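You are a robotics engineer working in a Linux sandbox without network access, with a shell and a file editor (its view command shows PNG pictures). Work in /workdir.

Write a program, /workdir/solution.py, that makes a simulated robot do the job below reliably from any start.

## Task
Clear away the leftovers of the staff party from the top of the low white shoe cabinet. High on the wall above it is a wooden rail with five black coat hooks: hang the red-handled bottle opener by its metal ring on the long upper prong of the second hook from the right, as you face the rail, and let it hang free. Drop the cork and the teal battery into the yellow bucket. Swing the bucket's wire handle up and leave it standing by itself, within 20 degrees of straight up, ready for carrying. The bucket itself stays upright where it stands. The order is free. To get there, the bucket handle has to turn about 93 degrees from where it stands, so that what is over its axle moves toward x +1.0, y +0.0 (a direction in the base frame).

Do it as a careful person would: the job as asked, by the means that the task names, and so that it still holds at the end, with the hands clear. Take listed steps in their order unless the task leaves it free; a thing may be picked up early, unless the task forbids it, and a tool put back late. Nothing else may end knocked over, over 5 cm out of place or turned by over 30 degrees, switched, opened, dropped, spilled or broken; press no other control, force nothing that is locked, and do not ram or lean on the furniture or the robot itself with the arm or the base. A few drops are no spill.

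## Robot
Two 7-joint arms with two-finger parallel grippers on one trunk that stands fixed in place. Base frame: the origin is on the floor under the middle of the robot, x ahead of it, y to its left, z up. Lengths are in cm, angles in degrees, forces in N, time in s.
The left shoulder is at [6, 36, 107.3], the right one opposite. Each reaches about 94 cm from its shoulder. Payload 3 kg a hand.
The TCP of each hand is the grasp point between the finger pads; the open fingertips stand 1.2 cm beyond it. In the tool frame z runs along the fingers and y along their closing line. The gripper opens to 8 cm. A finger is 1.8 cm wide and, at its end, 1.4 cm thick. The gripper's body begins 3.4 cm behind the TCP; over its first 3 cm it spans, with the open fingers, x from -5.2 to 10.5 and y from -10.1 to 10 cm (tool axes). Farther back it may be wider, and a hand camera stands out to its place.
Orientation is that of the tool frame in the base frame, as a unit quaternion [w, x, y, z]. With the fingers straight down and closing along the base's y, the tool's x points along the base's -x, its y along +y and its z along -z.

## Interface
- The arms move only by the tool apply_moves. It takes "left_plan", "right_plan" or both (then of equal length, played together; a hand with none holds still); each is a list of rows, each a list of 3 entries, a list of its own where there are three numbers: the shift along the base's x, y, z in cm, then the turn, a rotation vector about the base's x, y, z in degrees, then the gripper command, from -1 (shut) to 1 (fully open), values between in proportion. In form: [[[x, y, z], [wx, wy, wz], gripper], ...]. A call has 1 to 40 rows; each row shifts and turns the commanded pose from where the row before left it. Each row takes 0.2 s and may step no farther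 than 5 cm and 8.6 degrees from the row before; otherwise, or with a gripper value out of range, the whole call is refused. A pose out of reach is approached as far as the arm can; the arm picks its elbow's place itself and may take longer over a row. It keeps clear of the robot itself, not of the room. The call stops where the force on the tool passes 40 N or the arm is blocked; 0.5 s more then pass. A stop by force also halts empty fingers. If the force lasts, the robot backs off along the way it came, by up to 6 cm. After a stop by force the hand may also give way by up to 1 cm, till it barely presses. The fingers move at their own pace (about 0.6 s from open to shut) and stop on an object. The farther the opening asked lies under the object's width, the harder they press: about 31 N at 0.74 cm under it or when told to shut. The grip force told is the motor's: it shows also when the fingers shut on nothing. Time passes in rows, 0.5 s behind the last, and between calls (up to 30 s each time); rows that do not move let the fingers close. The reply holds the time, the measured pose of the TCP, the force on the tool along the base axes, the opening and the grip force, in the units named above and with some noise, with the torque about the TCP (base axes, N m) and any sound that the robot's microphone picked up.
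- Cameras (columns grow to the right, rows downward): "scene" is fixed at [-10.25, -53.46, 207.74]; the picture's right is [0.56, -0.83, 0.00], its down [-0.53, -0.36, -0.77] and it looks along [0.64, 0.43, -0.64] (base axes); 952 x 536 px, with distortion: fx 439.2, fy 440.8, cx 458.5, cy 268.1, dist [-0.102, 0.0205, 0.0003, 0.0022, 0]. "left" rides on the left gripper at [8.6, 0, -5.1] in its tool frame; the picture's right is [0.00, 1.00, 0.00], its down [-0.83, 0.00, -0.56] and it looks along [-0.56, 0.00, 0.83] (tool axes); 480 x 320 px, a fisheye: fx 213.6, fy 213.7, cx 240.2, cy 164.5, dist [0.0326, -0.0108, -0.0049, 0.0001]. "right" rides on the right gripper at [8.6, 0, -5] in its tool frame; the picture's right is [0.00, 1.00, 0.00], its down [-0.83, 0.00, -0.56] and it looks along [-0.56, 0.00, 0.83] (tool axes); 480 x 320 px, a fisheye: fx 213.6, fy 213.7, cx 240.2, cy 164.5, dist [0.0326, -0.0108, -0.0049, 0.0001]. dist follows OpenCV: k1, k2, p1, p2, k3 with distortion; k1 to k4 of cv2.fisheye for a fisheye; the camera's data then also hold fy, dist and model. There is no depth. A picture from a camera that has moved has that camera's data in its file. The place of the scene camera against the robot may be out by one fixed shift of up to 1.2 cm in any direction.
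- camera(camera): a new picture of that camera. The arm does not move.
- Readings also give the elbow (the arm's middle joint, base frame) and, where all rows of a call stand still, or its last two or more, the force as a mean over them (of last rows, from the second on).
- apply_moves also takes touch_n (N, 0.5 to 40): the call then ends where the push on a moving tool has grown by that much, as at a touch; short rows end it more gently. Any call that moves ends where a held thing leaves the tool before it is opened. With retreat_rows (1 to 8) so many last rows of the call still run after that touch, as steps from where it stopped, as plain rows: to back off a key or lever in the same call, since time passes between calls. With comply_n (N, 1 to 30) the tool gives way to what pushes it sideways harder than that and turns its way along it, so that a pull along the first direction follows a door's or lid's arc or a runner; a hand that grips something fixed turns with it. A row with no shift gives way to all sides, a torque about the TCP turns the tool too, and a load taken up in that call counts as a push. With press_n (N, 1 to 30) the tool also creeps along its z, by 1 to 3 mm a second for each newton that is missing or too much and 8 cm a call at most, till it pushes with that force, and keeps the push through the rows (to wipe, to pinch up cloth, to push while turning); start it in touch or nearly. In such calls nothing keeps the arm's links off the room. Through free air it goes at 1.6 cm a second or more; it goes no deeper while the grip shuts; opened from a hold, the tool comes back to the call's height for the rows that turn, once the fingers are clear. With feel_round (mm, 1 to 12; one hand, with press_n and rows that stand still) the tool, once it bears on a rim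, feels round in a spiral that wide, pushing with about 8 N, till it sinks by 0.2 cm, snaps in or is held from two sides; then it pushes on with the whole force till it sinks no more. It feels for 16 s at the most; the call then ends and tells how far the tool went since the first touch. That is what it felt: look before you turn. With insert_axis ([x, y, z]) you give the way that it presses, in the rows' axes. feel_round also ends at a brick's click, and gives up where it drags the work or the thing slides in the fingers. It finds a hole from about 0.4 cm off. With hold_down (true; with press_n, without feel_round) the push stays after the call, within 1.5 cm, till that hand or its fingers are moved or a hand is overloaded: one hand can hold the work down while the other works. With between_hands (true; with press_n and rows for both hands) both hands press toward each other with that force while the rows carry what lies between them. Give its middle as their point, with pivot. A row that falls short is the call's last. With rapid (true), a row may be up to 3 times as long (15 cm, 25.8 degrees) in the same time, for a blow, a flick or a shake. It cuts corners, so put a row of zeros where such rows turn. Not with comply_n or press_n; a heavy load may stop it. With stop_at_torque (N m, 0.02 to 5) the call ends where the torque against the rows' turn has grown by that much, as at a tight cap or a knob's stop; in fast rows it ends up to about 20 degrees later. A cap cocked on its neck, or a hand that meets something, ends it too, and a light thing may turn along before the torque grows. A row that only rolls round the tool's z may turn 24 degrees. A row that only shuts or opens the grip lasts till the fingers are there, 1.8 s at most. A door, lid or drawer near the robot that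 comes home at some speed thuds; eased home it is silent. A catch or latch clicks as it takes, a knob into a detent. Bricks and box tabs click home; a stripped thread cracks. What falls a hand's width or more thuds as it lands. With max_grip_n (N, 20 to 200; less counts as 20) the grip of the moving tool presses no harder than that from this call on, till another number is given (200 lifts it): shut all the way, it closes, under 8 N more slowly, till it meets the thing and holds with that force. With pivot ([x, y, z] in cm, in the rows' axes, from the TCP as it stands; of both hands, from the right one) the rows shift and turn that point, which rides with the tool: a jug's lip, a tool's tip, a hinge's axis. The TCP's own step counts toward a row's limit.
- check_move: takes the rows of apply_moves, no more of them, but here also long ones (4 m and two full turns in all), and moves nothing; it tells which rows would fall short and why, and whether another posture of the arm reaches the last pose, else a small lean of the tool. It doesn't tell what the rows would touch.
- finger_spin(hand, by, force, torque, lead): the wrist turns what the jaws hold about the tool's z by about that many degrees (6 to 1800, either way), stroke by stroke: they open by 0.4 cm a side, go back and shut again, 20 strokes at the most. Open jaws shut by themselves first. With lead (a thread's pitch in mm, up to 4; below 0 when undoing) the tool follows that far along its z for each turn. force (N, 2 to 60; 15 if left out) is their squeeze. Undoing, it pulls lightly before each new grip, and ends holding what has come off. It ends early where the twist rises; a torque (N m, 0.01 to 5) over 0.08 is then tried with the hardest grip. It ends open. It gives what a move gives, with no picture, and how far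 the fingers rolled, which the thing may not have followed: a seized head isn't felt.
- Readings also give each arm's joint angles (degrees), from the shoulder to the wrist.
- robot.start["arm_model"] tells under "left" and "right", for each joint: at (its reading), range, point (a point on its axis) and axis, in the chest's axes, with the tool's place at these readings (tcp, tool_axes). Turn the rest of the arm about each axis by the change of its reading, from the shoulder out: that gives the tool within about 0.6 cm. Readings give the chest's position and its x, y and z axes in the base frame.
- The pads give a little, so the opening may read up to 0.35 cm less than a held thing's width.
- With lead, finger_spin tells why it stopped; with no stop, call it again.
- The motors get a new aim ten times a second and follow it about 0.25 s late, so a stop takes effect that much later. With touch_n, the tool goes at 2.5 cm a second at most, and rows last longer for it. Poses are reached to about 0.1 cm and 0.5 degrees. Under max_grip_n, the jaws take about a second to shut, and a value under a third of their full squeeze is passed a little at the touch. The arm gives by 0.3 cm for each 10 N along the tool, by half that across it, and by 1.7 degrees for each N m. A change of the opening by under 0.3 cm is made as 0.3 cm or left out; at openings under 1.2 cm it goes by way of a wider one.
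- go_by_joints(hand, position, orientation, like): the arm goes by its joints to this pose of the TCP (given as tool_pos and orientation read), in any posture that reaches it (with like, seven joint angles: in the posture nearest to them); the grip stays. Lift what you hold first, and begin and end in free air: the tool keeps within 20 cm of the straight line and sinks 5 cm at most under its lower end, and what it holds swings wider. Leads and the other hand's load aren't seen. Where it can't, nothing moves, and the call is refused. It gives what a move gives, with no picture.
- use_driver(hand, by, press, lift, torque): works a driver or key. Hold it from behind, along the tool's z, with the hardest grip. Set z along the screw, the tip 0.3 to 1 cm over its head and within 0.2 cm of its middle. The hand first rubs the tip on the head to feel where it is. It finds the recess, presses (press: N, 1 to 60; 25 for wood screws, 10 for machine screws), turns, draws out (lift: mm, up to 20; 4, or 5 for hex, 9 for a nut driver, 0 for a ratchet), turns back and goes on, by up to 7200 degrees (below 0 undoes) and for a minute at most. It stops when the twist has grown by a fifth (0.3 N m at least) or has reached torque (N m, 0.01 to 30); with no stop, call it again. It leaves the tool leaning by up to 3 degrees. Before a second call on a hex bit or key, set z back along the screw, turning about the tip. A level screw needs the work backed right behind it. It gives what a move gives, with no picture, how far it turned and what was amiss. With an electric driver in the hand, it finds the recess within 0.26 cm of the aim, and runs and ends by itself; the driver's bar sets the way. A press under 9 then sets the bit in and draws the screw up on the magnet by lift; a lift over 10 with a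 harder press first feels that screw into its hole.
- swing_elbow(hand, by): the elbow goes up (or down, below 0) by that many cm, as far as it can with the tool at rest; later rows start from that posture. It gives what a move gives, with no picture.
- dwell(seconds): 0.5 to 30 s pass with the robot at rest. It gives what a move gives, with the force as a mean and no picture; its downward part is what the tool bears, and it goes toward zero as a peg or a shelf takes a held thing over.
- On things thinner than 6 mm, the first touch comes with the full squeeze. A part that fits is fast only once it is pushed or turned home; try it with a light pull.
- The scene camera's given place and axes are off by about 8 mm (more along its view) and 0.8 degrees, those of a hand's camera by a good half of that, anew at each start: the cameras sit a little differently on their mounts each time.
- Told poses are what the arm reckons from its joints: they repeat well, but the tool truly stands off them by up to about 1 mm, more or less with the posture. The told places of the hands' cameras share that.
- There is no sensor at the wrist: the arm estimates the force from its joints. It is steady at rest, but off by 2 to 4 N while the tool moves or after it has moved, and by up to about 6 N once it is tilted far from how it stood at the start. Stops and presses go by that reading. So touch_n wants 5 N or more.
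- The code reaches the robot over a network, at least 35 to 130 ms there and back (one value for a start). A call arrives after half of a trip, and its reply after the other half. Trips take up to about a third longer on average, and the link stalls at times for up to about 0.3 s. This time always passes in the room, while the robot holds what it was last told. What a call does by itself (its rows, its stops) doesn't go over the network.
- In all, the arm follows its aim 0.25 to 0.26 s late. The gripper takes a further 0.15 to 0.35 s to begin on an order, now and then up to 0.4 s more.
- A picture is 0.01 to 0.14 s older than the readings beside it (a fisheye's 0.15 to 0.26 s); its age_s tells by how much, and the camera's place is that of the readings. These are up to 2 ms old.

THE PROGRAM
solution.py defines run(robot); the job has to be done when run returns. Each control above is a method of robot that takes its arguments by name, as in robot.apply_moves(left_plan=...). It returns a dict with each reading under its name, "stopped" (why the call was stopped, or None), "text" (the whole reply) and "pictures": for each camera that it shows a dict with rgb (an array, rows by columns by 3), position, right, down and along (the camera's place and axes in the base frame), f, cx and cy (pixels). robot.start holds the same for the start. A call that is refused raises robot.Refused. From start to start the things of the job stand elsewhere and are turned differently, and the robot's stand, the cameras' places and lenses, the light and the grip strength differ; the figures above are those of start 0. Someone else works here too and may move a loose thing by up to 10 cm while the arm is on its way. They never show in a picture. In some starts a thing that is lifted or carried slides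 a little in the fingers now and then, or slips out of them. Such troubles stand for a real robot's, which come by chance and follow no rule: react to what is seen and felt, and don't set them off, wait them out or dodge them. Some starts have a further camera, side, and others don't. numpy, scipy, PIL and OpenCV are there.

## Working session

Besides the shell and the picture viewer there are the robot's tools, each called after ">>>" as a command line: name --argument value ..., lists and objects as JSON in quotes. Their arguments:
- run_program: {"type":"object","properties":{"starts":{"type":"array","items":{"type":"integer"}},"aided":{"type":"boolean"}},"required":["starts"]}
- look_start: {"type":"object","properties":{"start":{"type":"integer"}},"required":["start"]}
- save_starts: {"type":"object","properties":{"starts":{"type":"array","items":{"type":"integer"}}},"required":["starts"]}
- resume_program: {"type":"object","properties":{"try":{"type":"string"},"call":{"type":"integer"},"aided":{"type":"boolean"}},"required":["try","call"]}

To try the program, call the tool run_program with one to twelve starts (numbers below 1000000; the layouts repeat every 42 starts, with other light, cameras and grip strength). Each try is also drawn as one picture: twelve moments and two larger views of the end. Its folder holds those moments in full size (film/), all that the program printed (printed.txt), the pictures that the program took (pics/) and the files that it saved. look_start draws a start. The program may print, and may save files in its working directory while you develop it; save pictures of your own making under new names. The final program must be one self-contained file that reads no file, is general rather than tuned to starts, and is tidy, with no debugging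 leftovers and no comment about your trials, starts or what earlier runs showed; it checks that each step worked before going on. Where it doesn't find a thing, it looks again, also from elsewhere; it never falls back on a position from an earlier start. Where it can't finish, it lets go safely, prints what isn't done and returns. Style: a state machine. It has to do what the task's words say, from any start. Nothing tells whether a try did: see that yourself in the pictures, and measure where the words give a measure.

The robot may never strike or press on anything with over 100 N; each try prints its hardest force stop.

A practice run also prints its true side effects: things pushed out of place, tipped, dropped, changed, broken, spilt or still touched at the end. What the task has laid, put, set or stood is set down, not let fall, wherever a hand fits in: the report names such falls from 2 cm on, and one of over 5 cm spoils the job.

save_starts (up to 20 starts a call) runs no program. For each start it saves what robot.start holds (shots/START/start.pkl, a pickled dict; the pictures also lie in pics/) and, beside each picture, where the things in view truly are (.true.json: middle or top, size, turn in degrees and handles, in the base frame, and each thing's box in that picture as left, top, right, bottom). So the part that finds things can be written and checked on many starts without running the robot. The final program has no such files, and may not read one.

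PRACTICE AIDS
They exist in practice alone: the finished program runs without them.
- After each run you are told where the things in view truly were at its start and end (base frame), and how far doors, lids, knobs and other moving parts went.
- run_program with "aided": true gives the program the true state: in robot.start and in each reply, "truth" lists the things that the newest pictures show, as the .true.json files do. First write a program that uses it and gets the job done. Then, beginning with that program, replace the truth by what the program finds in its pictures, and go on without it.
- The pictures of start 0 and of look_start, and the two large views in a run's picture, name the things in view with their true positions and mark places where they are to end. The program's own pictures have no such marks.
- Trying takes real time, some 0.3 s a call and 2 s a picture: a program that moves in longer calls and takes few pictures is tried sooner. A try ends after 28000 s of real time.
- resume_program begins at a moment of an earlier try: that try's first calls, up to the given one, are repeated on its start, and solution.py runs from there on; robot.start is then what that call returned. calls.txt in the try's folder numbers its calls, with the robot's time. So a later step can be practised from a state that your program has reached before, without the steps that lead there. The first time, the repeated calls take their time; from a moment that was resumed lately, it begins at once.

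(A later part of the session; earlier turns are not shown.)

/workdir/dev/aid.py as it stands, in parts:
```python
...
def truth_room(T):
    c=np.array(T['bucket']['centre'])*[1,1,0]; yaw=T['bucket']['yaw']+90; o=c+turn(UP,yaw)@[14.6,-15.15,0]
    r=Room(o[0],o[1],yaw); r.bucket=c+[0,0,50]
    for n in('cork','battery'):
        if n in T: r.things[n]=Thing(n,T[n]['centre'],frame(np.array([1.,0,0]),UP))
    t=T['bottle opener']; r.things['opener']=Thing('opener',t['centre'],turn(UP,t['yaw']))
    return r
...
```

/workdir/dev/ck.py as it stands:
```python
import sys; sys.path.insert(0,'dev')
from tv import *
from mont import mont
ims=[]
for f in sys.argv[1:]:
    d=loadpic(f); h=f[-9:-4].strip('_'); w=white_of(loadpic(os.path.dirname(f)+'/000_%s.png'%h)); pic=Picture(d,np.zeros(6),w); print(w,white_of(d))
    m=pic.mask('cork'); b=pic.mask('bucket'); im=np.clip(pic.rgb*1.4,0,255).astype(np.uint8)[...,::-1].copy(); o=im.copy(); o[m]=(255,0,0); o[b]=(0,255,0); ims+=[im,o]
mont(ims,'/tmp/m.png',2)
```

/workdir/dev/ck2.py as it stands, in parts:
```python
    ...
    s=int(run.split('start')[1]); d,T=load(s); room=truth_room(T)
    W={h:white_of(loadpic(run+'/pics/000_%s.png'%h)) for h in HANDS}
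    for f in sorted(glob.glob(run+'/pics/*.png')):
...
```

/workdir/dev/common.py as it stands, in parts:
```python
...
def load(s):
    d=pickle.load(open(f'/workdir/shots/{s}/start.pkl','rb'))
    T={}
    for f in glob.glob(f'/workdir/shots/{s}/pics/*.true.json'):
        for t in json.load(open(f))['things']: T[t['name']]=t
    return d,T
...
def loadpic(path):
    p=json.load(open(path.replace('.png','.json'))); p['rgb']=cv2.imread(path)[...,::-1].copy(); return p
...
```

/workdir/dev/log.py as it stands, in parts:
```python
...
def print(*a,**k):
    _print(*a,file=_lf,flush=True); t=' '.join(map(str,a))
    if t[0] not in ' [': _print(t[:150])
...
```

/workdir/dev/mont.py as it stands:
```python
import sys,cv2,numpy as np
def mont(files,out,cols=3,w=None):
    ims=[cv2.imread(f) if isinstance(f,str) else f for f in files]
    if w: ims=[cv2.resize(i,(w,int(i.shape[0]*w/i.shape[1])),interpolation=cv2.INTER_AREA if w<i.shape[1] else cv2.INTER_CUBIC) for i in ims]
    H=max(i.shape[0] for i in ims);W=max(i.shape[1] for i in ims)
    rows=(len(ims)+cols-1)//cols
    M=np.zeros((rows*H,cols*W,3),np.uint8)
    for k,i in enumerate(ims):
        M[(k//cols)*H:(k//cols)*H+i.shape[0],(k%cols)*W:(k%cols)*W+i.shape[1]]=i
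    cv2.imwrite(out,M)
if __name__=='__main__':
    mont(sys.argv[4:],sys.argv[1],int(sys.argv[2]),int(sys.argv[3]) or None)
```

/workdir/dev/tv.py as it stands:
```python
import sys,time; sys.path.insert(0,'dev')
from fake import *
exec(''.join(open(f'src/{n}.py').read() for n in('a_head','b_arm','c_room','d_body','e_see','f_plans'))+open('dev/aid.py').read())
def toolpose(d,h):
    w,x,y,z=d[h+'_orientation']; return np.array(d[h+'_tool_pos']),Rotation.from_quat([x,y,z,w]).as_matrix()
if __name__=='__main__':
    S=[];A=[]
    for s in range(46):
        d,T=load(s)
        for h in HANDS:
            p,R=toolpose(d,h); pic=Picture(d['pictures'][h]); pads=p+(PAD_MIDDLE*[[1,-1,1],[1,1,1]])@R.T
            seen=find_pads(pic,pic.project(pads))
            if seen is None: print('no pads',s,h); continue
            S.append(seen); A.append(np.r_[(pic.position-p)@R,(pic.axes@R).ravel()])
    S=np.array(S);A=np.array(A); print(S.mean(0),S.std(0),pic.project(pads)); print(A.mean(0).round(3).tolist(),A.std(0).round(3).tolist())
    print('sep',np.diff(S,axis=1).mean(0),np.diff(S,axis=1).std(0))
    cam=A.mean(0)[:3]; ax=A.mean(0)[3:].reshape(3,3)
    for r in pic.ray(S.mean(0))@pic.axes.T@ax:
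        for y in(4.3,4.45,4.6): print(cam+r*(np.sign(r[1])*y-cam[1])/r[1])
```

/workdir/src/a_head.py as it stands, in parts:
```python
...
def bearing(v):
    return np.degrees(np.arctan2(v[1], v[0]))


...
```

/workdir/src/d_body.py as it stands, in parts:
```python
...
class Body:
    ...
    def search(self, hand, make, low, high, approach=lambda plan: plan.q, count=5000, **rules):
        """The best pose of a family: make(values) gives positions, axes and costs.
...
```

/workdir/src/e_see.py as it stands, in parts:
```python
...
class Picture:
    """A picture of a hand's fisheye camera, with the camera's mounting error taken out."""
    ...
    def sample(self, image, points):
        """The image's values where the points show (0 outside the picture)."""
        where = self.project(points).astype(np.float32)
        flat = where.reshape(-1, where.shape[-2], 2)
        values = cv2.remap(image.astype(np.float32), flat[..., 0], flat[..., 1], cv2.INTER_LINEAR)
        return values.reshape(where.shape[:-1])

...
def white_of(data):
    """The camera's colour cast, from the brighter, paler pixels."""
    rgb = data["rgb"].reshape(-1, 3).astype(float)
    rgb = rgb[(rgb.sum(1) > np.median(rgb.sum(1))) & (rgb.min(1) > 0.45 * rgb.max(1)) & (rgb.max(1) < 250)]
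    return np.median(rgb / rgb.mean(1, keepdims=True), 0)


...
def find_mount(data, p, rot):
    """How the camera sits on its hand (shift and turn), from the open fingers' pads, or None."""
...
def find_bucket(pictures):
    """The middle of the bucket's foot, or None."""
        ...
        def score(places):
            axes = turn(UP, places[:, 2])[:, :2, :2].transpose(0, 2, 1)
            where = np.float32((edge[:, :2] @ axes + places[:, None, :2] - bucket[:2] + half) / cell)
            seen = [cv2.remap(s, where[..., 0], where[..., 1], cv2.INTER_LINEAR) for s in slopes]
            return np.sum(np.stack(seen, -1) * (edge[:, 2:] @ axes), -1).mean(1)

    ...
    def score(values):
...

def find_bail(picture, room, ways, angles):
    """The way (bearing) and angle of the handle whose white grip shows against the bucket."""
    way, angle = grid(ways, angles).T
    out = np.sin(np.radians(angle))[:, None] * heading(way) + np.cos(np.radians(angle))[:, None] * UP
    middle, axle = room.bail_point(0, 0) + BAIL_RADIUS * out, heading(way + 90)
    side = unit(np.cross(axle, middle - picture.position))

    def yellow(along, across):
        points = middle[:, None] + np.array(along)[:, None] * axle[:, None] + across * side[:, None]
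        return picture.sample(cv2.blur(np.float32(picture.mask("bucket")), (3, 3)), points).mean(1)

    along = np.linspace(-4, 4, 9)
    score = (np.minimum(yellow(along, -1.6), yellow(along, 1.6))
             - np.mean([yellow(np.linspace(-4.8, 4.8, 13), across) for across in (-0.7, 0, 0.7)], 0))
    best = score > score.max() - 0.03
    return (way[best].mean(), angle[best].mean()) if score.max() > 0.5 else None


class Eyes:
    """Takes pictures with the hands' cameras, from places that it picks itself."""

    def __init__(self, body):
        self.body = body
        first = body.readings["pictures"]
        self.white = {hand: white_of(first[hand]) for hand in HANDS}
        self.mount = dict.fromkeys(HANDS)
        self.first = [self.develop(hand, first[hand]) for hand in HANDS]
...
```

```bash
cd /workdir; grep -v "see \|held" runs/017_start20/log.txt | cut -c1-190 | sed -n 8,90p; tail -30 runs/017_start24/log.txt | cut -c1-150 | head -12; ls runs/017_start24/pics | grep png | tail -9
```

```text
[13|20s|cpu 7] reach battery right
      plan cylinder_grasps right ('0.1', [-117.7, 0.7, 0.8, 1.5, 0.0], [16, 74, 1, 88, -2, 19, -44])
[17|25s|cpu 8] grasp battery right
      grip 2.52
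[21|32s|cpu 8] drop battery right
      plan dropping_places right ('1.0', [-18.4, -5.1, 9.5, 97.5, 0.6, 3.6], [30, 73, 3, 55, -10, 42, -124])
      bucket 1 ('err', array([ 0.34, -0.2 ]))
[31|50s|cpu 9] check_bucket battery right
      bucket 1 ('err', array([ 0.49, -0.15]))
[34|53s|cpu 10] locate cork right
[42|66s|cpu 13] reach cork right
      plan cylinder_grasps right ('1.2', [-132.2, 0.4, -8.9, 1.0, 0.3], [6, 88, 6, 60, 2, 26, -43])
[46|71s|cpu 14] grasp cork right
      grip 2.04
[50|79s|cpu 14] drop cork right
      plan dropping_places right ('1.0', [-19.0, -9.6, 10.5, 98.0, 1.2, 3.3], [30, 73, 2, 55, -6, 38, -125])
      bucket 1 ('err', array([ 0.21, -0.18]))
[59|96s|cpu 15] check_bucket cork right
      bucket 1 ('err', array([ 0.6 , -0.17]))
check_bucket: the cork does not show in the bucket
[65|102s|cpu 17] recover cork right
[67|106s|cpu 17] locate cork right
[80|126s|cpu 19] check_bucket cork right
      bucket 1 ('err', array([0.59, 0.24]))
check_bucket: the cork does not show in the bucket
[86|133s|cpu 21] recover cork right
[88|136s|cpu 21] locate cork right
[102|155s|cpu 24] check_bucket cork right
      bucket 1 ('err', array([0.69, 0.03]))
[109|162s|cpu 26] find_hook opener right
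      tip [ -7.31 -13.9  169.83] [ 81.59 -23.96 169.83] right
[127|190s|cpu 31] locate opener right
[137|204s|cpu 33] reach opener right
      plan opener_grasps right None
      plan opener_grasps right None
      plan opener_grasps left None
[137|204s|cpu 33] drag opener right
      plan dragging_poses right ('1.3', [-61.6, 5.4, 18.7, -16.6, 12.0], [3, 85, -2, 65, -34, 31, -87])
      stop: stopped in row 16 (right hand): the force on the tool changed by as mu [ 73.57 -36.79  51.87] [1.5 0.6 1.8]
[142|220s|cpu 34] locate opener right
[148|228s|cpu 36] reach opener right
      plan opener_grasps right None
      plan opener_grasps right ('3.5', [-0.5, 0.1, -0.8, -2.7, 0.7], [7, 87, -3, 61, 6, 31, -5])
      plan opener_grasps left None
[152|234s|cpu 37] grasp opener right
      grip 2.1
[156|242s|cpu 37] lay_down opener right
      plan laying_places right ('3.4', [-25.9, -27.1, 78.2], [25, 79, -17, 84, -26, 35, -42])
      stop: stopped in row 9 (right hand): the force on the tool changed by as muc [ 63.38 -34.6   51.74] [0.  0.8 0.1]
[161|252s|cpu 38] locate opener right
[167|260s|cpu 39] reach opener right
      plan opener_grasps right ('3.5', [-1.0, -0.0, 33.9, -4.6, 0.7], [29, 80, -20, 85, -19, 33, -46])
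[171|265s|cpu 40] grasp opener right
      grip 2.19
[175|272s|cpu 40] rake opener right
[175|272s|cpu 40] hang opener right
      plan threading_poses right ('1.2', [-0.3, 50.1, 0.8], [23, 13, -18, 65, -21, 16, -156])
hang: the right arm was stopped on its way
[177|277s|cpu 41] recover opener right
[179|281s|cpu 41] locate opener right
[186|291s|cpu 43] reach opener right
      plan opener_grasps right ('4.2', [-1.0, -0.0, 33.4, -4.6, 0.7], [5, 87, 8, 63, 95, 7, 60])
      plan opener_grasps right None
      plan opener_grasps right ('4.0', [-0.4, 0.0, -6.8, -2.3, 0.8], [5, 89, 3, 59, 0, 26, -23])
      plan opener_grasps left None
[196|306s|cpu 45] grasp opener right
      grip 2.07
[200|314s|cpu 45] lay_down opener right
      plan laying_places right ('3.3', [-26.2, -26.3, 59.6], [30, 80, -21, 86, -19, 32, -46])
      stop: stopped in row 8 (right hand): the force on the tool changed by as muc [ 62.81 -34.23  51.86] [-0.1  1.3  0.8]
[205|323s|cpu 46] locate opener right
[211|332s|cpu 49] reach opener right
      plan opener_grasps right ('3.5', [-1.0, 0.0, 34.0, -4.6, 0.7], [31, 80, -20, 87, -19, 32, -46])
[215|337s|cpu 49] grasp opener right
      grip 2.19
[219|345s|cpu 49] rake opener right
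[219|345s|cpu 49] hang opener right
      plan threading_poses right ('1.2', [-0.8, 48.9, 0.8], [15, 12, -7, 64, -26, 19, -152])
      stop: stopped in row 5 (right hand): the force on the tool changed by as muc [ 76.25 -23.92 159.85] [ 2.3 -1.4  1.3]
[232|368s|cpu 51] check_hook opener right
[237|376s|cpu 52] swing handle right
      bucket 1 ('err', array([0.23, 0.49]))
      bucket 2 ('err', array([0.15, 0.49]))
      held [7.25 0.03 7.2 ] was [7.47 0.06 6.59] [ 0.28  0.05 -0.18]
      stop: stopped in row 6 (right hand): the force on the tool changed by as muc [ 75.63 -14.51 160.1 ] [-1.6  1.5  2. ]
[147|234s|cpu 31] check_hook opener right
[152|242s|cpu 32] swing handle right
      bucket 1 ('err', array([-0.2 , -0.09]))
      bucket 2 ('err', array([-0.12, -0.11]))
      bail None 93.0
swing: the handle's grip does not show on the near side
[162|254s|cpu 34] recover handle right
[164|258s|cpu 34] swing handle right
      bucket 1 ('err', array([-0.22,  0.06]))
      bucket 2 ('err', array([-0.16, -0.01]))
183_right.png
190_right.png
194_right.png
201_right.png
205_right.png
211_right.png
216_right.png
222_right.png
227_right.png
```

```bash
cd /workdir; cat > dev/pic.sh <<'EOF'
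#!/bin/bash
# pic.sh run call -> the picture of the last camera call at or before that call
n=$(awk -v c=$2 '$1<=c && $4=="camera"{k++} END{print k}' runs/$1/calls.txt)
ls runs/$1/pics/*.png | grep -v /000_ | sed -n ${n}p
EOF
chmod +x dev/pic.sh; r=017_start20; q=017_start24; python3 dev/mont.py /tmp/m.png 3 480 $(dev/pic.sh $r 62) $(dev/pic.sh $r 65) $(dev/pic.sh $r 109) $(ls runs/$q/pics/*.png | tail -8 | sed -n '1p;3p;5p'); for c in 62 65 109; do dev/pic.sh $r $c; done
```

```text
runs/017_start20/pics/079_right.png
runs/017_start20/pics/082_right.png
runs/017_start20/pics/134_right.png
```

View /tmp/m.png

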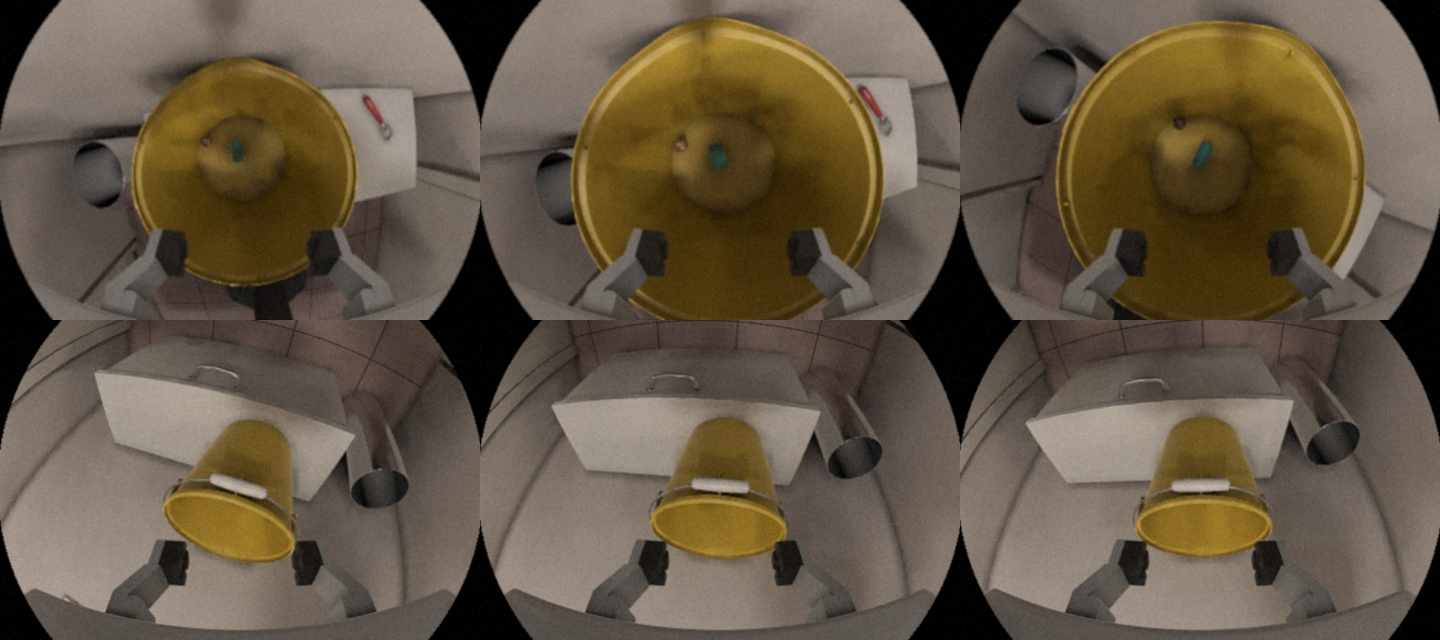

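```bash
cd /workdir; export OMP_NUM_THREADS=1 OPENBLAS_NUM_THREADS=1; cat dev/bk.py dev/bk2.py; python3 dev/ck.py $(ls runs/017_start24/pics/*.png | tail -8 | sed -n '1p;3p'); python3 - <<'EOF'
import cv2
m=cv2.imread('/tmp/m.png'); cv2.imwrite('/tmp/m.png',cv2.resize(cv2.hconcat([m[90:260,140:330],m[90:260,620:810],m[410:580,140:330],m[410:580,620:810]]),None,fx=2,fy=2,interpolation=cv2.INTER_NEAREST))
EOF
```

```text
import sys; sys.path.insert(0,'dev')
from tv import *
from mont import mont
import re
def views(run):
    """pictures that look straight down into the bucket"""
    txt=json.load(open(f'runs/{run}/pics/000_right.json')); out=[]
    raw0={h:loadpic(f'runs/{run}/pics/000_{h}.png') for h in HANDS}; s=int(run.split('start')[1]); d,T=load(s%42); room=truth_room(T)
    for f in sorted(glob.glob(f'runs/{run}/pics/*_[lr]*.png')):
        raw=loadpic(f); h=f.split('_')[-1][:-4]
        if raw['along'][2]<-0.95 and np.hypot(*(np.array(raw['position'])-room.bucket)[:2])<8 and raw['position'][2]>85:
            out.append((f,Picture(raw,np.zeros(6),white_of(raw0[h])),room))
    return out
if __name__=='__main__':
    ims=[]
    for run in sys.argv[1:]:
        for f,pic,room in views(run)[:2]:
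            t=np.arange(-13,13,0.15); P=room.bucket+np.stack([*np.meshgrid(t,t),np.full((len(t),)*2,1.5)],-1)
            rgb=np.stack([pic.sample(pic.rgb[...,i],P) for i in range(3)],-1); L=np.log(cv2.GaussianBlur(rgb,(0,0),2)+4)
            a=L[...,0]-L[...,1]; b=L[...,1]-L[...,2]; ins=np.hypot(*np.meshgrid(t,t))<9; g=L[...,1]
            print(f,'med %.2f %.2f'%(np.median(a[ins]),np.median(b[ins])),'min a %.2f b %.2f g %.2f'%((a-np.median(a[ins]))[ins].min(),(b-np.median(b[ins]))[ins].min(),(g-np.median(g[ins]))[ins].min()))
            u=lambda x:np.repeat(np.clip(160+250*(x-np.median(x[ins])),0,255)[...,None],3,2)
            ims.append(np.hstack([np.clip(rgb[...,::-1]*1.8,0,255),u(a),u(b)]).astype(np.uint8))
    mont(ims,'/tmp/m.png',3)
import sys; sys.path.insert(0,'dev')
from bk import *
for run in sys.argv[1:]:
    for f,pic,room in views(run)[:2]:
        t=np.arange(-13,13,0.2); P=room.bucket+np.stack([*np.meshgrid(t,t),np.full((len(t),)*2,1.5)],-1); ins=np.hypot(*np.meshgrid(t,t))<9.5
        L=np.log(np.stack([pic.sample(pic.rgb[...,i],P) for i in range(3)],-1)+4)
        a=L[...,0]-L[...,1]; b=L[...,1]-L[...,2]; a-=np.median(a[ins]); b-=np.median(b[ins])
        out=[]
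        for sg in(2,3,4):
            A=cv2.GaussianBlur(a,(0,0),sg); B=cv2.GaussianBlur(b,(0,0),sg)
            out+=['%.3f'%A[ins].max(),'%.3f |'%(A-0.2*B)[ins&(A>0)].max()]
        print(f[5:],*out,'bat %.2f'%cv2.GaussianBlur(a,(0,0),3)[ins].min())
[1.09 1.   0.91] [1.09 1.   0.91]
[1.09 1.   0.91] [1.09 1.   0.91]
```

View /tmp/m.png

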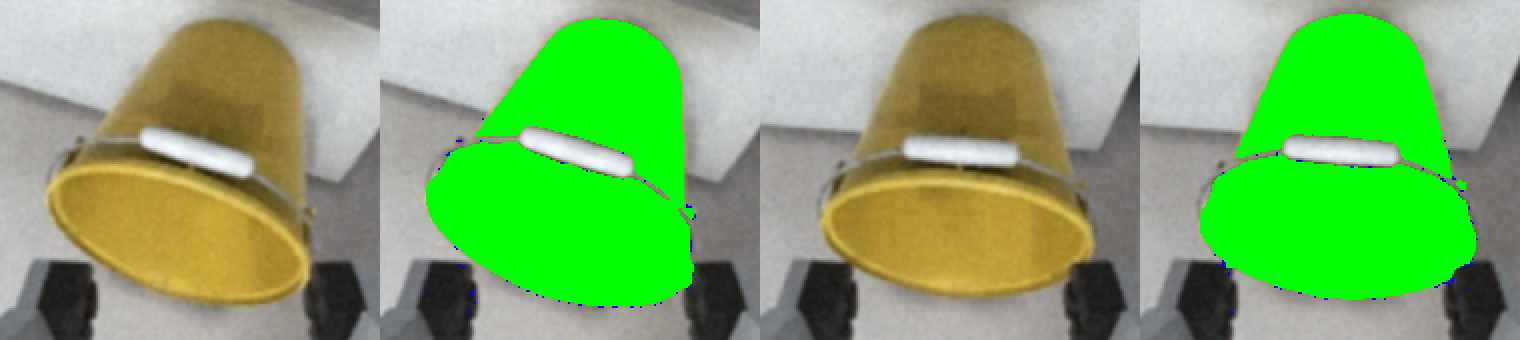

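```bash
cd /workdir; export OMP_NUM_THREADS=1 OPENBLAS_NUM_THREADS=1; cat > dev/bl.py <<'EOF'
import sys; sys.path.insert(0,'dev')
from tv import *
import inspect,subprocess,re
src=open('src/e_see.py').read(); i=src.index('def find_bail'); exec(src[i:src.index('class Eyes')].replace('return (way[best].mean(), angle[best].mean()) if score.max() > 0.5 else None','return round(way[best].mean()-ways.mean(),1), round(angle[best].mean(),1), round(score.max(),2)'))
def pictures(run):
    calls=[int(l.split()[0]) for l in open(run+'/calls.txt') if l.split()[-1]=='camera']
    return list(zip(calls,[f for f in sorted(glob.glob(run+'/pics/*.png')) if '/000_' not in f]))
def pic_of(run,f):
    h=f[:-4].split('_')[-1]; d,T=load(int(run.split('start')[1])%42); raw=loadpic(run+'/pics/000_%s.png'%h)
    m=find_mount(raw,*toolpose(d,h)); return Picture(loadpic(f),np.zeros(6) if m is None else m,white_of(raw)),truth_room(T)
def after(run,state):
    L=open(run+'/log.txt').read(); P=pictures(run)
    return [[f for c,f in P if c>int(n)] for n in re.findall(r'\[(\d+)\|[^\]]*\] '+state+' ',L)]
if __name__=='__main__':
  for run in sorted(glob.glob('runs/01[347]_start*')):
    if not os.path.exists(run+'/log.txt'): continue
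    for fs in after(run,'swing')[:2]:
        pic,room=pic_of(run,fs[0]); ways=bearing(room.bail_way)+np.arange(-45,46)
        print(fs[0][5:],find_bail(pic,room,ways,[93]),find_bail(pic,room,ways,np.arange(85,102)))
EOF
python3 dev/bl.py | sed 's/np.float[0-9]*//g'
```

```text
013_start22/pics/165_left.png ((0.5), (93.0), (0.75)) ((2.5), (91.3), (0.87))
013_start36/pics/209_right.png ((0.5), (93.0), (0.81)) ((0.0), (92.0), (0.85))
013_start4/pics/241_right.png ((0.5), (93.0), (0.88)) ((0.5), (93.0), (0.88))
013_start40/pics/209_left.png ((0.5), (93.0), (0.83)) ((0.0), (92.0), (0.87))
013_start5/pics/207_right.png ((0.0), (93.0), (0.87)) ((0.0), (92.5), (0.87))
013_start7/pics/202_right.png ((0.5), (93.0), (0.88)) ((0.2), (92.5), (0.88))
014_start10/pics/164_right.png ((0.0), (93.0), (0.84)) ((0.0), (92.5), (0.84))
014_start12/pics/191_right.png ((0.0), (93.0), (0.87)) ((0.2), (93.4), (0.87))
014_start13/pics/153_left.png ((0.0), (93.0), (0.85)) ((0.0), (92.5), (0.85))
014_start14/pics/157_right.png ((-0.5), (93.0), (0.86)) ((-0.4), (92.6), (0.86))
014_start15/pics/155_right.png ((0.0), (93.0), (0.79)) ((-0.4), (91.6), (0.88))
014_start16/pics/210_right.png ((1.0), (93.0), (0.74)) ((0.9), (91.8), (0.85))
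014_start17/pics/190_right.png ((0.0), (93.0), (0.87)) ((0.0), (93.0), (0.87))
014_start18/pics/202_right.png ((0.0), (93.0), (0.8)) ((0.5), (92.0), (0.84))
014_start19/pics/177_right.png ((0.5), (93.0), (0.86)) ((0.5), (92.5), (0.86))
014_start36/pics/436_right.png ((0.5), (93.0), (0.81)) ((0.5), (92.0), (0.86))
014_start8/pics/194_left.png ((1.5), (93.0), (0.63)) ((-0.5), (95.0), (0.88))
014_start9/pics/173_right.png ((1.0), (93.0), (0.6)) ((0.2), (91.4), (0.84))
017_start11/pics/144_right.png ((1.0), (93.0), (0.87)) ((1.6), (92.4), (0.87))
017_start2/pics/206_right.png ((0.5), (93.0), (0.87)) ((0.8), (92.6), (0.87))
017_start20/pics/282_right.png ((-1.0), (93.0), (0.88)) ((-1.0), (92.5), (0.88))
017_start21/pics/154_right.png ((-1.0), (93.0), (0.69)) ((-0.3), (91.5), (0.87))
017_start23/pics/156_left.png ((0.0), (93.0), (0.87)) ((-0.2), (92.5), (0.87))
017_start24/pics/190_right.png ((0.6), (93.0), (0.43)) ((0.5), (91.0), (0.86))
017_start24/pics/201_right.png ((0.7), (93.0), (0.47)) ((0.5), (91.0), (0.85))
017_start25/pics/206_right.png ((0.5), (93.0), (0.87)) ((0.5), (92.3), (0.9))
017_start3/pics/154_right.png ((0.5), (93.0), (0.86)) ((0.5), (93.0), (0.86))
017_start36/pics/250_right.png ((0.5), (93.0), (0.8)) ((0.5), (92.0), (0.84))
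017_start6/pics/215_left.png ((1.0), (93.0), (0.89)) ((1.2), (93.4), (0.89))
```

```bash
cd /workdir; export OMP_NUM_THREADS=1 OPENBLAS_NUM_THREADS=1; cat > dev/bk3.py <<'EOF'
import sys; sys.path.insert(0,'dev')
from bl import *
def scores(picture,room,R):
    x, y = np.meshgrid(*[np.arange(-13, 13, 0.2)] * 2); r=np.hypot(x,y)
    plane = room.bucket + np.stack([x, y, np.full_like(x, 1.5)], -1)
    red, green, blue = (cv2.GaussianBlur(np.log(picture.sample(channel, plane) + 4), (0, 0), 3) for channel in np.moveaxis(picture.rgb, 2, 0))
    redder, yellower = (tint - np.median(tint[r<9.6]) for tint in (red - green, green - blue))
    ok=(r<R)&(redder>0)&(yellower<0.1)
    ok2=(r<R)&(redder>0)&(yellower<-0.1)
    return '%.3f/%.3f'%((redder-0.2*yellower)[ok].max(),(redder-0.2*yellower)[ok2].max(initial=0))
out={True:[],False:[]}
for run in sorted(glob.glob('runs/01[347]_start*')):
    if not os.path.exists(run+'/log.txt'): continue
    L=open(run+'/log.txt').read(); P=pictures(run); m=re.search(r'\[(\d+)\|[^\]]*\] drop cork',L); t=int(re.findall(r'\[(\d+)\|[^\]]*\] drop cork',L)[-1]) if m else 1e9
    for n in re.findall(r'\[(\d+)\|[^\]]*\] check_bucket ',L):
        f=[f for c,f in P if c>int(n)][0]; pic,room=pic_of(run,f); room.bucket=find_bucket([pic])
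        out[int(n)>t].append(' '.join([f[5:].replace('/pics/',' ')[:-10]]+[scores(pic,room,R) for R in(9.6,10.6,11.4)]))
for k in out: print(k); print('\n'.join(out[k]))
EOF
python3 dev/bk3.py
```

```text
Traceback (most recent call last):
  File "/workdir/dev/bk3.py", line 17, in <module>
    out[int(n)>t].append(' '.join([f[5:].replace('/pics/',' ')[:-10]]+[scores(pic,room,R) for R in(9.6,10.6,11.4)]))
                                                                       ~~~~~~^^^^^^^^^^^^
  File "/workdir/dev/bk3.py", line 5, in scores
    plane = room.bucket + np.stack([x, y, np.full_like(x, 1.5)], -1)
            ~~~~~~~~~~~~^~~~~~~~~~~~~~~~~~~~~~~~~~~~~~~~~~~~~~~~~~~~
TypeError: unsupported operand type(s) for +: 'NoneType' and 'float'
```

```bash
cd /workdir; export OMP_NUM_THREADS=1 OPENBLAS_NUM_THREADS=1; sed -i 's/room.bucket=find_bucket(\[pic\])/b=find_bucket([pic]); room.bucket=room.bucket if b is None else b; b is None and print("none",f)/' dev/bk3.py; python3 dev/bk3.py; grep -c "bucket . None" runs/01[347]*/log.txt | grep -v ":0"
```

```text
none runs/014_start18/pics/106_right.png
True
013_start22 09 0.137/0.137 0.137/0.137 0.137/0.137
013_start36 062 0.124/0.124 0.124/0.124 0.124/0.124
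013_start4 132 0.102/0.102 0.102/0.102 0.102/0.102
013_start40 20 0.150/0.150 0.150/0.150 0.150/0.150
013_start5 076 0.114/0.114 0.114/0.114 0.114/0.114
013_start7 094 0.126/0.126 0.126/0.126 0.126/0.126
014_start10 087 0.111/0.111 0.111/0.111 0.111/0.111
014_start12 083 0.147/0.147 0.147/0.147 0.147/0.147
014_start13 09 0.135/0.135 0.135/0.135 0.135/0.135
014_start14 080 0.093/0.093 0.093/0.093 0.093/0.093
014_start15 082 0.087/0.087 0.087/0.087 0.087/0.087
014_start16 090 0.136/0.136 0.136/0.136 0.136/0.136
014_start17 098 0.132/0.132 0.132/0.132 0.132/0.132
014_start18 106 0.110/0.110 0.110/0.110 0.110/0.110
014_start19 084 0.115/0.115 0.115/0.115 0.115/0.115
014_start36 057 0.105/0.105 0.105/0.105 0.105/0.105
014_start36 376 0.110/0.110 0.110/0.110 0.110/0.110
014_start36 400 0.099/0.099 0.099/0.099 0.099/0.099
014_start36 424 0.110/0.110 0.110/0.110 0.110/0.110
014_start8 08 0.164/0.164 0.164/0.164 0.164/0.164
014_start9 079 0.154/0.154 0.154/0.154 0.154/0.154
017_start11 074 0.096/0.096 0.096/0.096 0.096/0.096
017_start2 110 0.107/0.107 0.107/0.107 0.107/0.107
017_start20 079 0.073/0.073 0.073/0.073 0.073/0.073
017_start20 104 0.078/0.078 0.078/0.078 0.078/0.078
017_start20 130 0.068/0.068 0.068/0.068 0.068/0.068
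017_start21 081 0.124/0.124 0.124/0.124 0.124/0.124
017_start23 08 0.127/0.127 0.127/0.127 0.127/0.127
017_start24 088 0.086/0.086 0.086/0.086 0.086/0.086
017_start25 090 0.114/0.114 0.114/0.114 0.114/0.114
017_start3 079 0.180/0.173 0.180/0.173 0.180/0.173
017_start36 061 0.111/0.111 0.111/0.111 0.111/0.111
017_start36 246 0.122/0.122 0.122/0.122 0.122/0.122
017_start6 09 0.120/0.120 0.120/0.120 0.120/0.120
False
013_start22 06 0.050/0.050 0.050/0.050 0.050/0.050
013_start4 098 0.036/0.000 0.036/0.000 0.036/0.000
013_start40 06 0.045/0.000 0.045/0.000 0.045/0.000
013_start5 043 0.042/0.000 0.042/0.000 0.042/0.000
013_start7 061 0.040/0.000 0.040/0.000 0.040/0.000
014_start10 044 0.040/0.000 0.040/0.000 0.040/0.000
014_start12 041 0.045/0.045 0.045/0.045 0.045/0.045
014_start13 05 0.047/0.047 0.047/0.047 0.047/0.047
014_start14 042 0.033/0.000 0.033/0.000 0.033/0.000
014_start15 047 0.030/0.000 0.030/0.000 0.030/0.000
014_start16 054 0.044/0.032 0.044/0.032 0.044/0.032
014_start17 062 0.033/0.031 0.033/0.031 0.033/0.031
014_start18 045 0.032/0.023 0.032/0.023 0.032/0.023
014_start19 047 0.043/0.028 0.043/0.028 0.043/0.028
014_start8 04 0.049/0.049 0.049/0.049 0.049/0.049
014_start9 042 0.019/0.000 0.019/0.000 0.019/0.000
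017_start11 041 0.025/0.000 0.025/0.000 0.025/0.000
017_start2 06 0.023/0.000 0.023/0.000 0.023/0.000
017_start20 043 0.020/0.000 0.020/0.000 0.020/0.000
017_start21 041 0.022/0.000 0.022/0.000 0.022/0.000
017_start23 05 0.054/0.054 0.054/0.054 0.054/0.054
017_start24 049 0.061/0.049 0.061/0.049 0.061/0.049
017_start25 052 0.017/0.000 0.017/0.000 0.017/0.000
017_start3 045 0.041/0.000 0.041/0.000 0.041/0.000
017_start6 06 0.038/0.038 0.038/0.038 0.038/0.038
runs/014_start18/log.txt:1
```

```bash
cd /workdir; export OMP_NUM_THREADS=1 OPENBLAS_NUM_THREADS=1; cat > dev/bk4.py <<'EOF'
import sys; sys.path.insert(0,'dev')
from bl import *
data=[]
for run in sorted(glob.glob('runs/01[347]_start*')):
    if not os.path.exists(run+'/log.txt'): continue
    L=open(run+'/log.txt').read(); P=pictures(run); m=re.search(r'\[(\d+)\|[^\]]*\] drop cork',L); t=int(re.findall(r'\[(\d+)\|[^\]]*\] drop cork',L)[-1]) if m else 1e9
    for n in re.findall(r'\[(\d+)\|[^\]]*\] check_bucket ',L):
        f=[f for c,f in P if c>int(n)][0]; pic,room=pic_of(run,f); b=find_bucket([pic]); room.bucket=room.bucket if b is None else b
        x, y = np.meshgrid(*[np.arange(-13, 13, 0.2)] * 2); r=np.hypot(x,y)
        plane = room.bucket + np.stack([x, y, np.full_like(x, 1.5)], -1)
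        data.append((int(n)>t,[np.log(pic.sample(channel, plane) + 4) for channel in np.moveaxis(pic.rgb, 2, 0)]))
for sg in(1.5,2,3):
  for local in(0,1):
   for w in(0.1,0.2,0.3,0.45):
    S=[]
    for pos,L in data:
        red,green,blue=(cv2.GaussianBlur(c,(0,0),sg) for c in L)
        redder, yellower = (tint - (cv2.GaussianBlur(tint,(0,0),14) if local else np.median(tint[r<9.6])) for tint in (red - green, green - blue))
        ok=(r<10.6)&(redder>0)&(yellower<0.1); S.append((pos,(redder-w*yellower)[ok].max()))
    S=np.array(S); print(sg,local,w,np.sort(S[S[:,0]>0,1])[:6].round(3).tolist(),np.sort(S[S[:,0]==0,1])[-4:].round(3).tolist())
EOF
python3 dev/bk4.py; grep -B3 -A3 "bucket . None" runs/014_start18/log.txt | cut -c1-150
```

```text
1.5 0 0.1 [0.0560000017285347, 0.06199999898672104, 0.06599999964237213, 0.08299999684095383, 0.08500000089406967, 0.09099999815225601] [0.057999998331069946, 0.057999998331069946, 0.06800000369548798, 0.07699999958276749]
1.5 0 0.2 [0.08699999749660492, 0.09000000357627869, 0.09799999743700027, 0.10999999940395355, 0.11500000208616257, 0.11500000208616257] [0.05999999865889549, 0.06499999761581421, 0.07400000095367432, 0.07800000160932541]
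1.5 0 0.3 [0.12200000137090683, 0.12700000405311584, 0.1379999965429306, 0.14399999380111694, 0.14499999582767487, 0.14800000190734863] [0.07400000095367432, 0.07800000160932541, 0.07900000363588333, 0.0989999994635582]
1.5 0 0.45 [0.17800000309944153, 0.18400000035762787, 0.19699999690055847, 0.1979999989271164, 0.20000000298023224, 0.20100000500679016] [0.09700000286102295, 0.09799999743700027, 0.0989999994635582, 0.13600000739097595]
1.5 1 0.1 [0.07699999958276749, 0.08100000023841858, 0.08299999684095383, 0.08500000089406967, 0.08799999952316284, 0.09099999815225601] [0.08299999684095383, 0.09399999678134918, 0.0949999988079071, 0.09700000286102295]
1.5 1 0.2 [0.11400000005960464, 0.11800000071525574, 0.11900000274181366, 0.12099999934434891, 0.12200000137090683, 0.12300000339746475] [0.08900000154972076, 0.08900000154972076, 0.0989999994635582, 0.10000000149011612]
1.5 1 0.3 [0.14100000262260437, 0.14900000393390656, 0.15299999713897705, 0.15700000524520874, 0.16099999845027924, 0.164000004529953] [0.10599999874830246, 0.10700000077486038, 0.1120000034570694, 0.12099999934434891]
1.5 1 0.45 [0.17499999701976776, 0.1940000057220459, 0.20000000298023224, 0.21400000154972076, 0.21400000154972076, 0.2160000056028366] [0.14300000667572021, 0.14399999380111694, 0.15399999916553497, 0.16200000047683716]
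2 0 0.1 [0.04600000008940697, 0.052000001072883606, 0.05700000002980232, 0.0729999989271164, 0.0729999989271164, 0.07999999821186066] [0.04899999871850014, 0.052000001072883606, 0.05299999937415123, 0.07100000232458115]
2 0 0.2 [0.07900000363588333, 0.08699999749660492, 0.09000000357627869, 0.10199999809265137, 0.10300000011920929, 0.10700000077486038] [0.052000001072883606, 0.061000000685453415, 0.06400000303983688, 0.07100000232458115]
2 0 0.3 [0.11500000208616257, 0.12099999934434891, 0.13199999928474426, 0.13600000739097595, 0.13600000739097595, 0.1379999965429306] [0.0689999982714653, 0.0729999989271164, 0.07400000095367432, 0.08699999749660492]
2 0 0.45 [0.17100000381469727, 0.17100000381469727, 0.18400000035762787, 0.1899999976158142, 0.19099999964237213, 0.19200000166893005] [0.09200000017881393, 0.09200000017881393, 0.09399999678134918, 0.12200000137090683]
2 1 0.1 [0.07100000232458115, 0.0729999989271164, 0.0729999989271164, 0.07699999958276749, 0.07800000160932541, 0.08100000023841858] [0.07699999958276749, 0.08399999886751175, 0.0860000029206276, 0.08799999952316284]
2 1 0.2 [0.10700000077486038, 0.10899999737739563, 0.11299999803304672, 0.11400000005960464, 0.11500000208616257, 0.11500000208616257] [0.07999999821186066, 0.08299999684095383, 0.08799999952316284, 0.09300000220537186]
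2 1 0.3 [0.13199999928474426, 0.14399999380111694, 0.14800000190734863, 0.1509999930858612, 0.15600000321865082, 0.15700000524520874] [0.09200000017881393, 0.09600000083446503, 0.10100000351667404, 0.11500000208616257]
2 1 0.45 [0.1679999977350235, 0.1889999955892563, 0.19300000369548798, 0.20200000703334808, 0.2070000022649765, 0.2070000022649765] [0.125, 0.12999999523162842, 0.14000000059604645, 0.15299999713897705]
3 0 0.1 [0.03500000014901161, 0.041999999433755875, 0.05000000074505806, 0.05400000140070915, 0.05900000035762787, 0.06599999964237213] [0.0430000014603138, 0.04399999976158142, 0.04600000008940697, 0.06199999898672104]
3 0 0.2 [0.06800000369548798, 0.0729999989271164, 0.07800000160932541, 0.0860000029206276, 0.08699999749660492, 0.09300000220537186] [0.04899999871850014, 0.05000000074505806, 0.05400000140070915, 0.061000000685453415]
3 0 0.3 [0.09700000286102295, 0.10000000149011612, 0.11400000005960464, 0.11500000208616257, 0.11599999666213989, 0.11900000274181366] [0.06300000101327896, 0.06400000303983688, 0.06599999964237213, 0.07100000232458115]
3 0 0.45 [0.13300000131130219, 0.14399999380111694, 0.14900000393390656, 0.1589999943971634, 0.1599999964237213, 0.1679999977350235] [0.08100000023841858, 0.08299999684095383, 0.08799999952316284, 0.10300000011920929]
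3 1 0.1 [0.06300000101327896, 0.06300000101327896, 0.06300000101327896, 0.06700000166893005, 0.06700000166893005, 0.06700000166893005] [0.06599999964237213, 0.0689999982714653, 0.07400000095367432, 0.07500000298023224]
3 1 0.2 [0.09000000357627869, 0.0949999988079071, 0.09799999743700027, 0.10100000351667404, 0.10100000351667404, 0.10100000351667404] [0.07199999690055847, 0.07199999690055847, 0.07699999958276749, 0.08299999684095383]
3 1 0.3 [0.11299999803304672, 0.12800000607967377, 0.13300000131130219, 0.13600000739097595, 0.13600000739097595, 0.13699999451637268] [0.0860000029206276, 0.08900000154972076, 0.09000000357627869, 0.10400000214576721]
3 1 0.45 [0.14900000393390656, 0.16599999368190765, 0.1720000058412552, 0.17499999701976776, 0.1770000010728836, 0.17800000309944153] [0.11299999803304672, 0.11699999868869781, 0.11900000274181366, 0.13600000739097595]
      stop: stopped in row 5 (right hand): the force on the tool changed by as much as was asked; the commanded pose now l [2.3 1.2 0.9]
[159|245s|cpu 34] check_hook opener right
[164|253s|cpu 35] swing handle right
      bucket 1 None
      bucket 2 ('err', array([0.05, 0.2 ]))
      bail [-180.   93.] 93.0
      plan swings right ('1.0', [27.6, 70.4, -2.4, -0.4], [52, 47, -10, 119, -128, 48, -8])
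```

```bash
cd /workdir; export OMP_NUM_THREADS=1 OPENBLAS_NUM_THREADS=1; python3 dev/ck.py runs/014_start18/pics/106_right.png runs/014_start18/pics/206_right.png
```

```text
[1.21 0.99 0.81] [1.21 0.98 0.8 ]
[1.21 0.99 0.81] [1.22 0.98 0.8 ]
```

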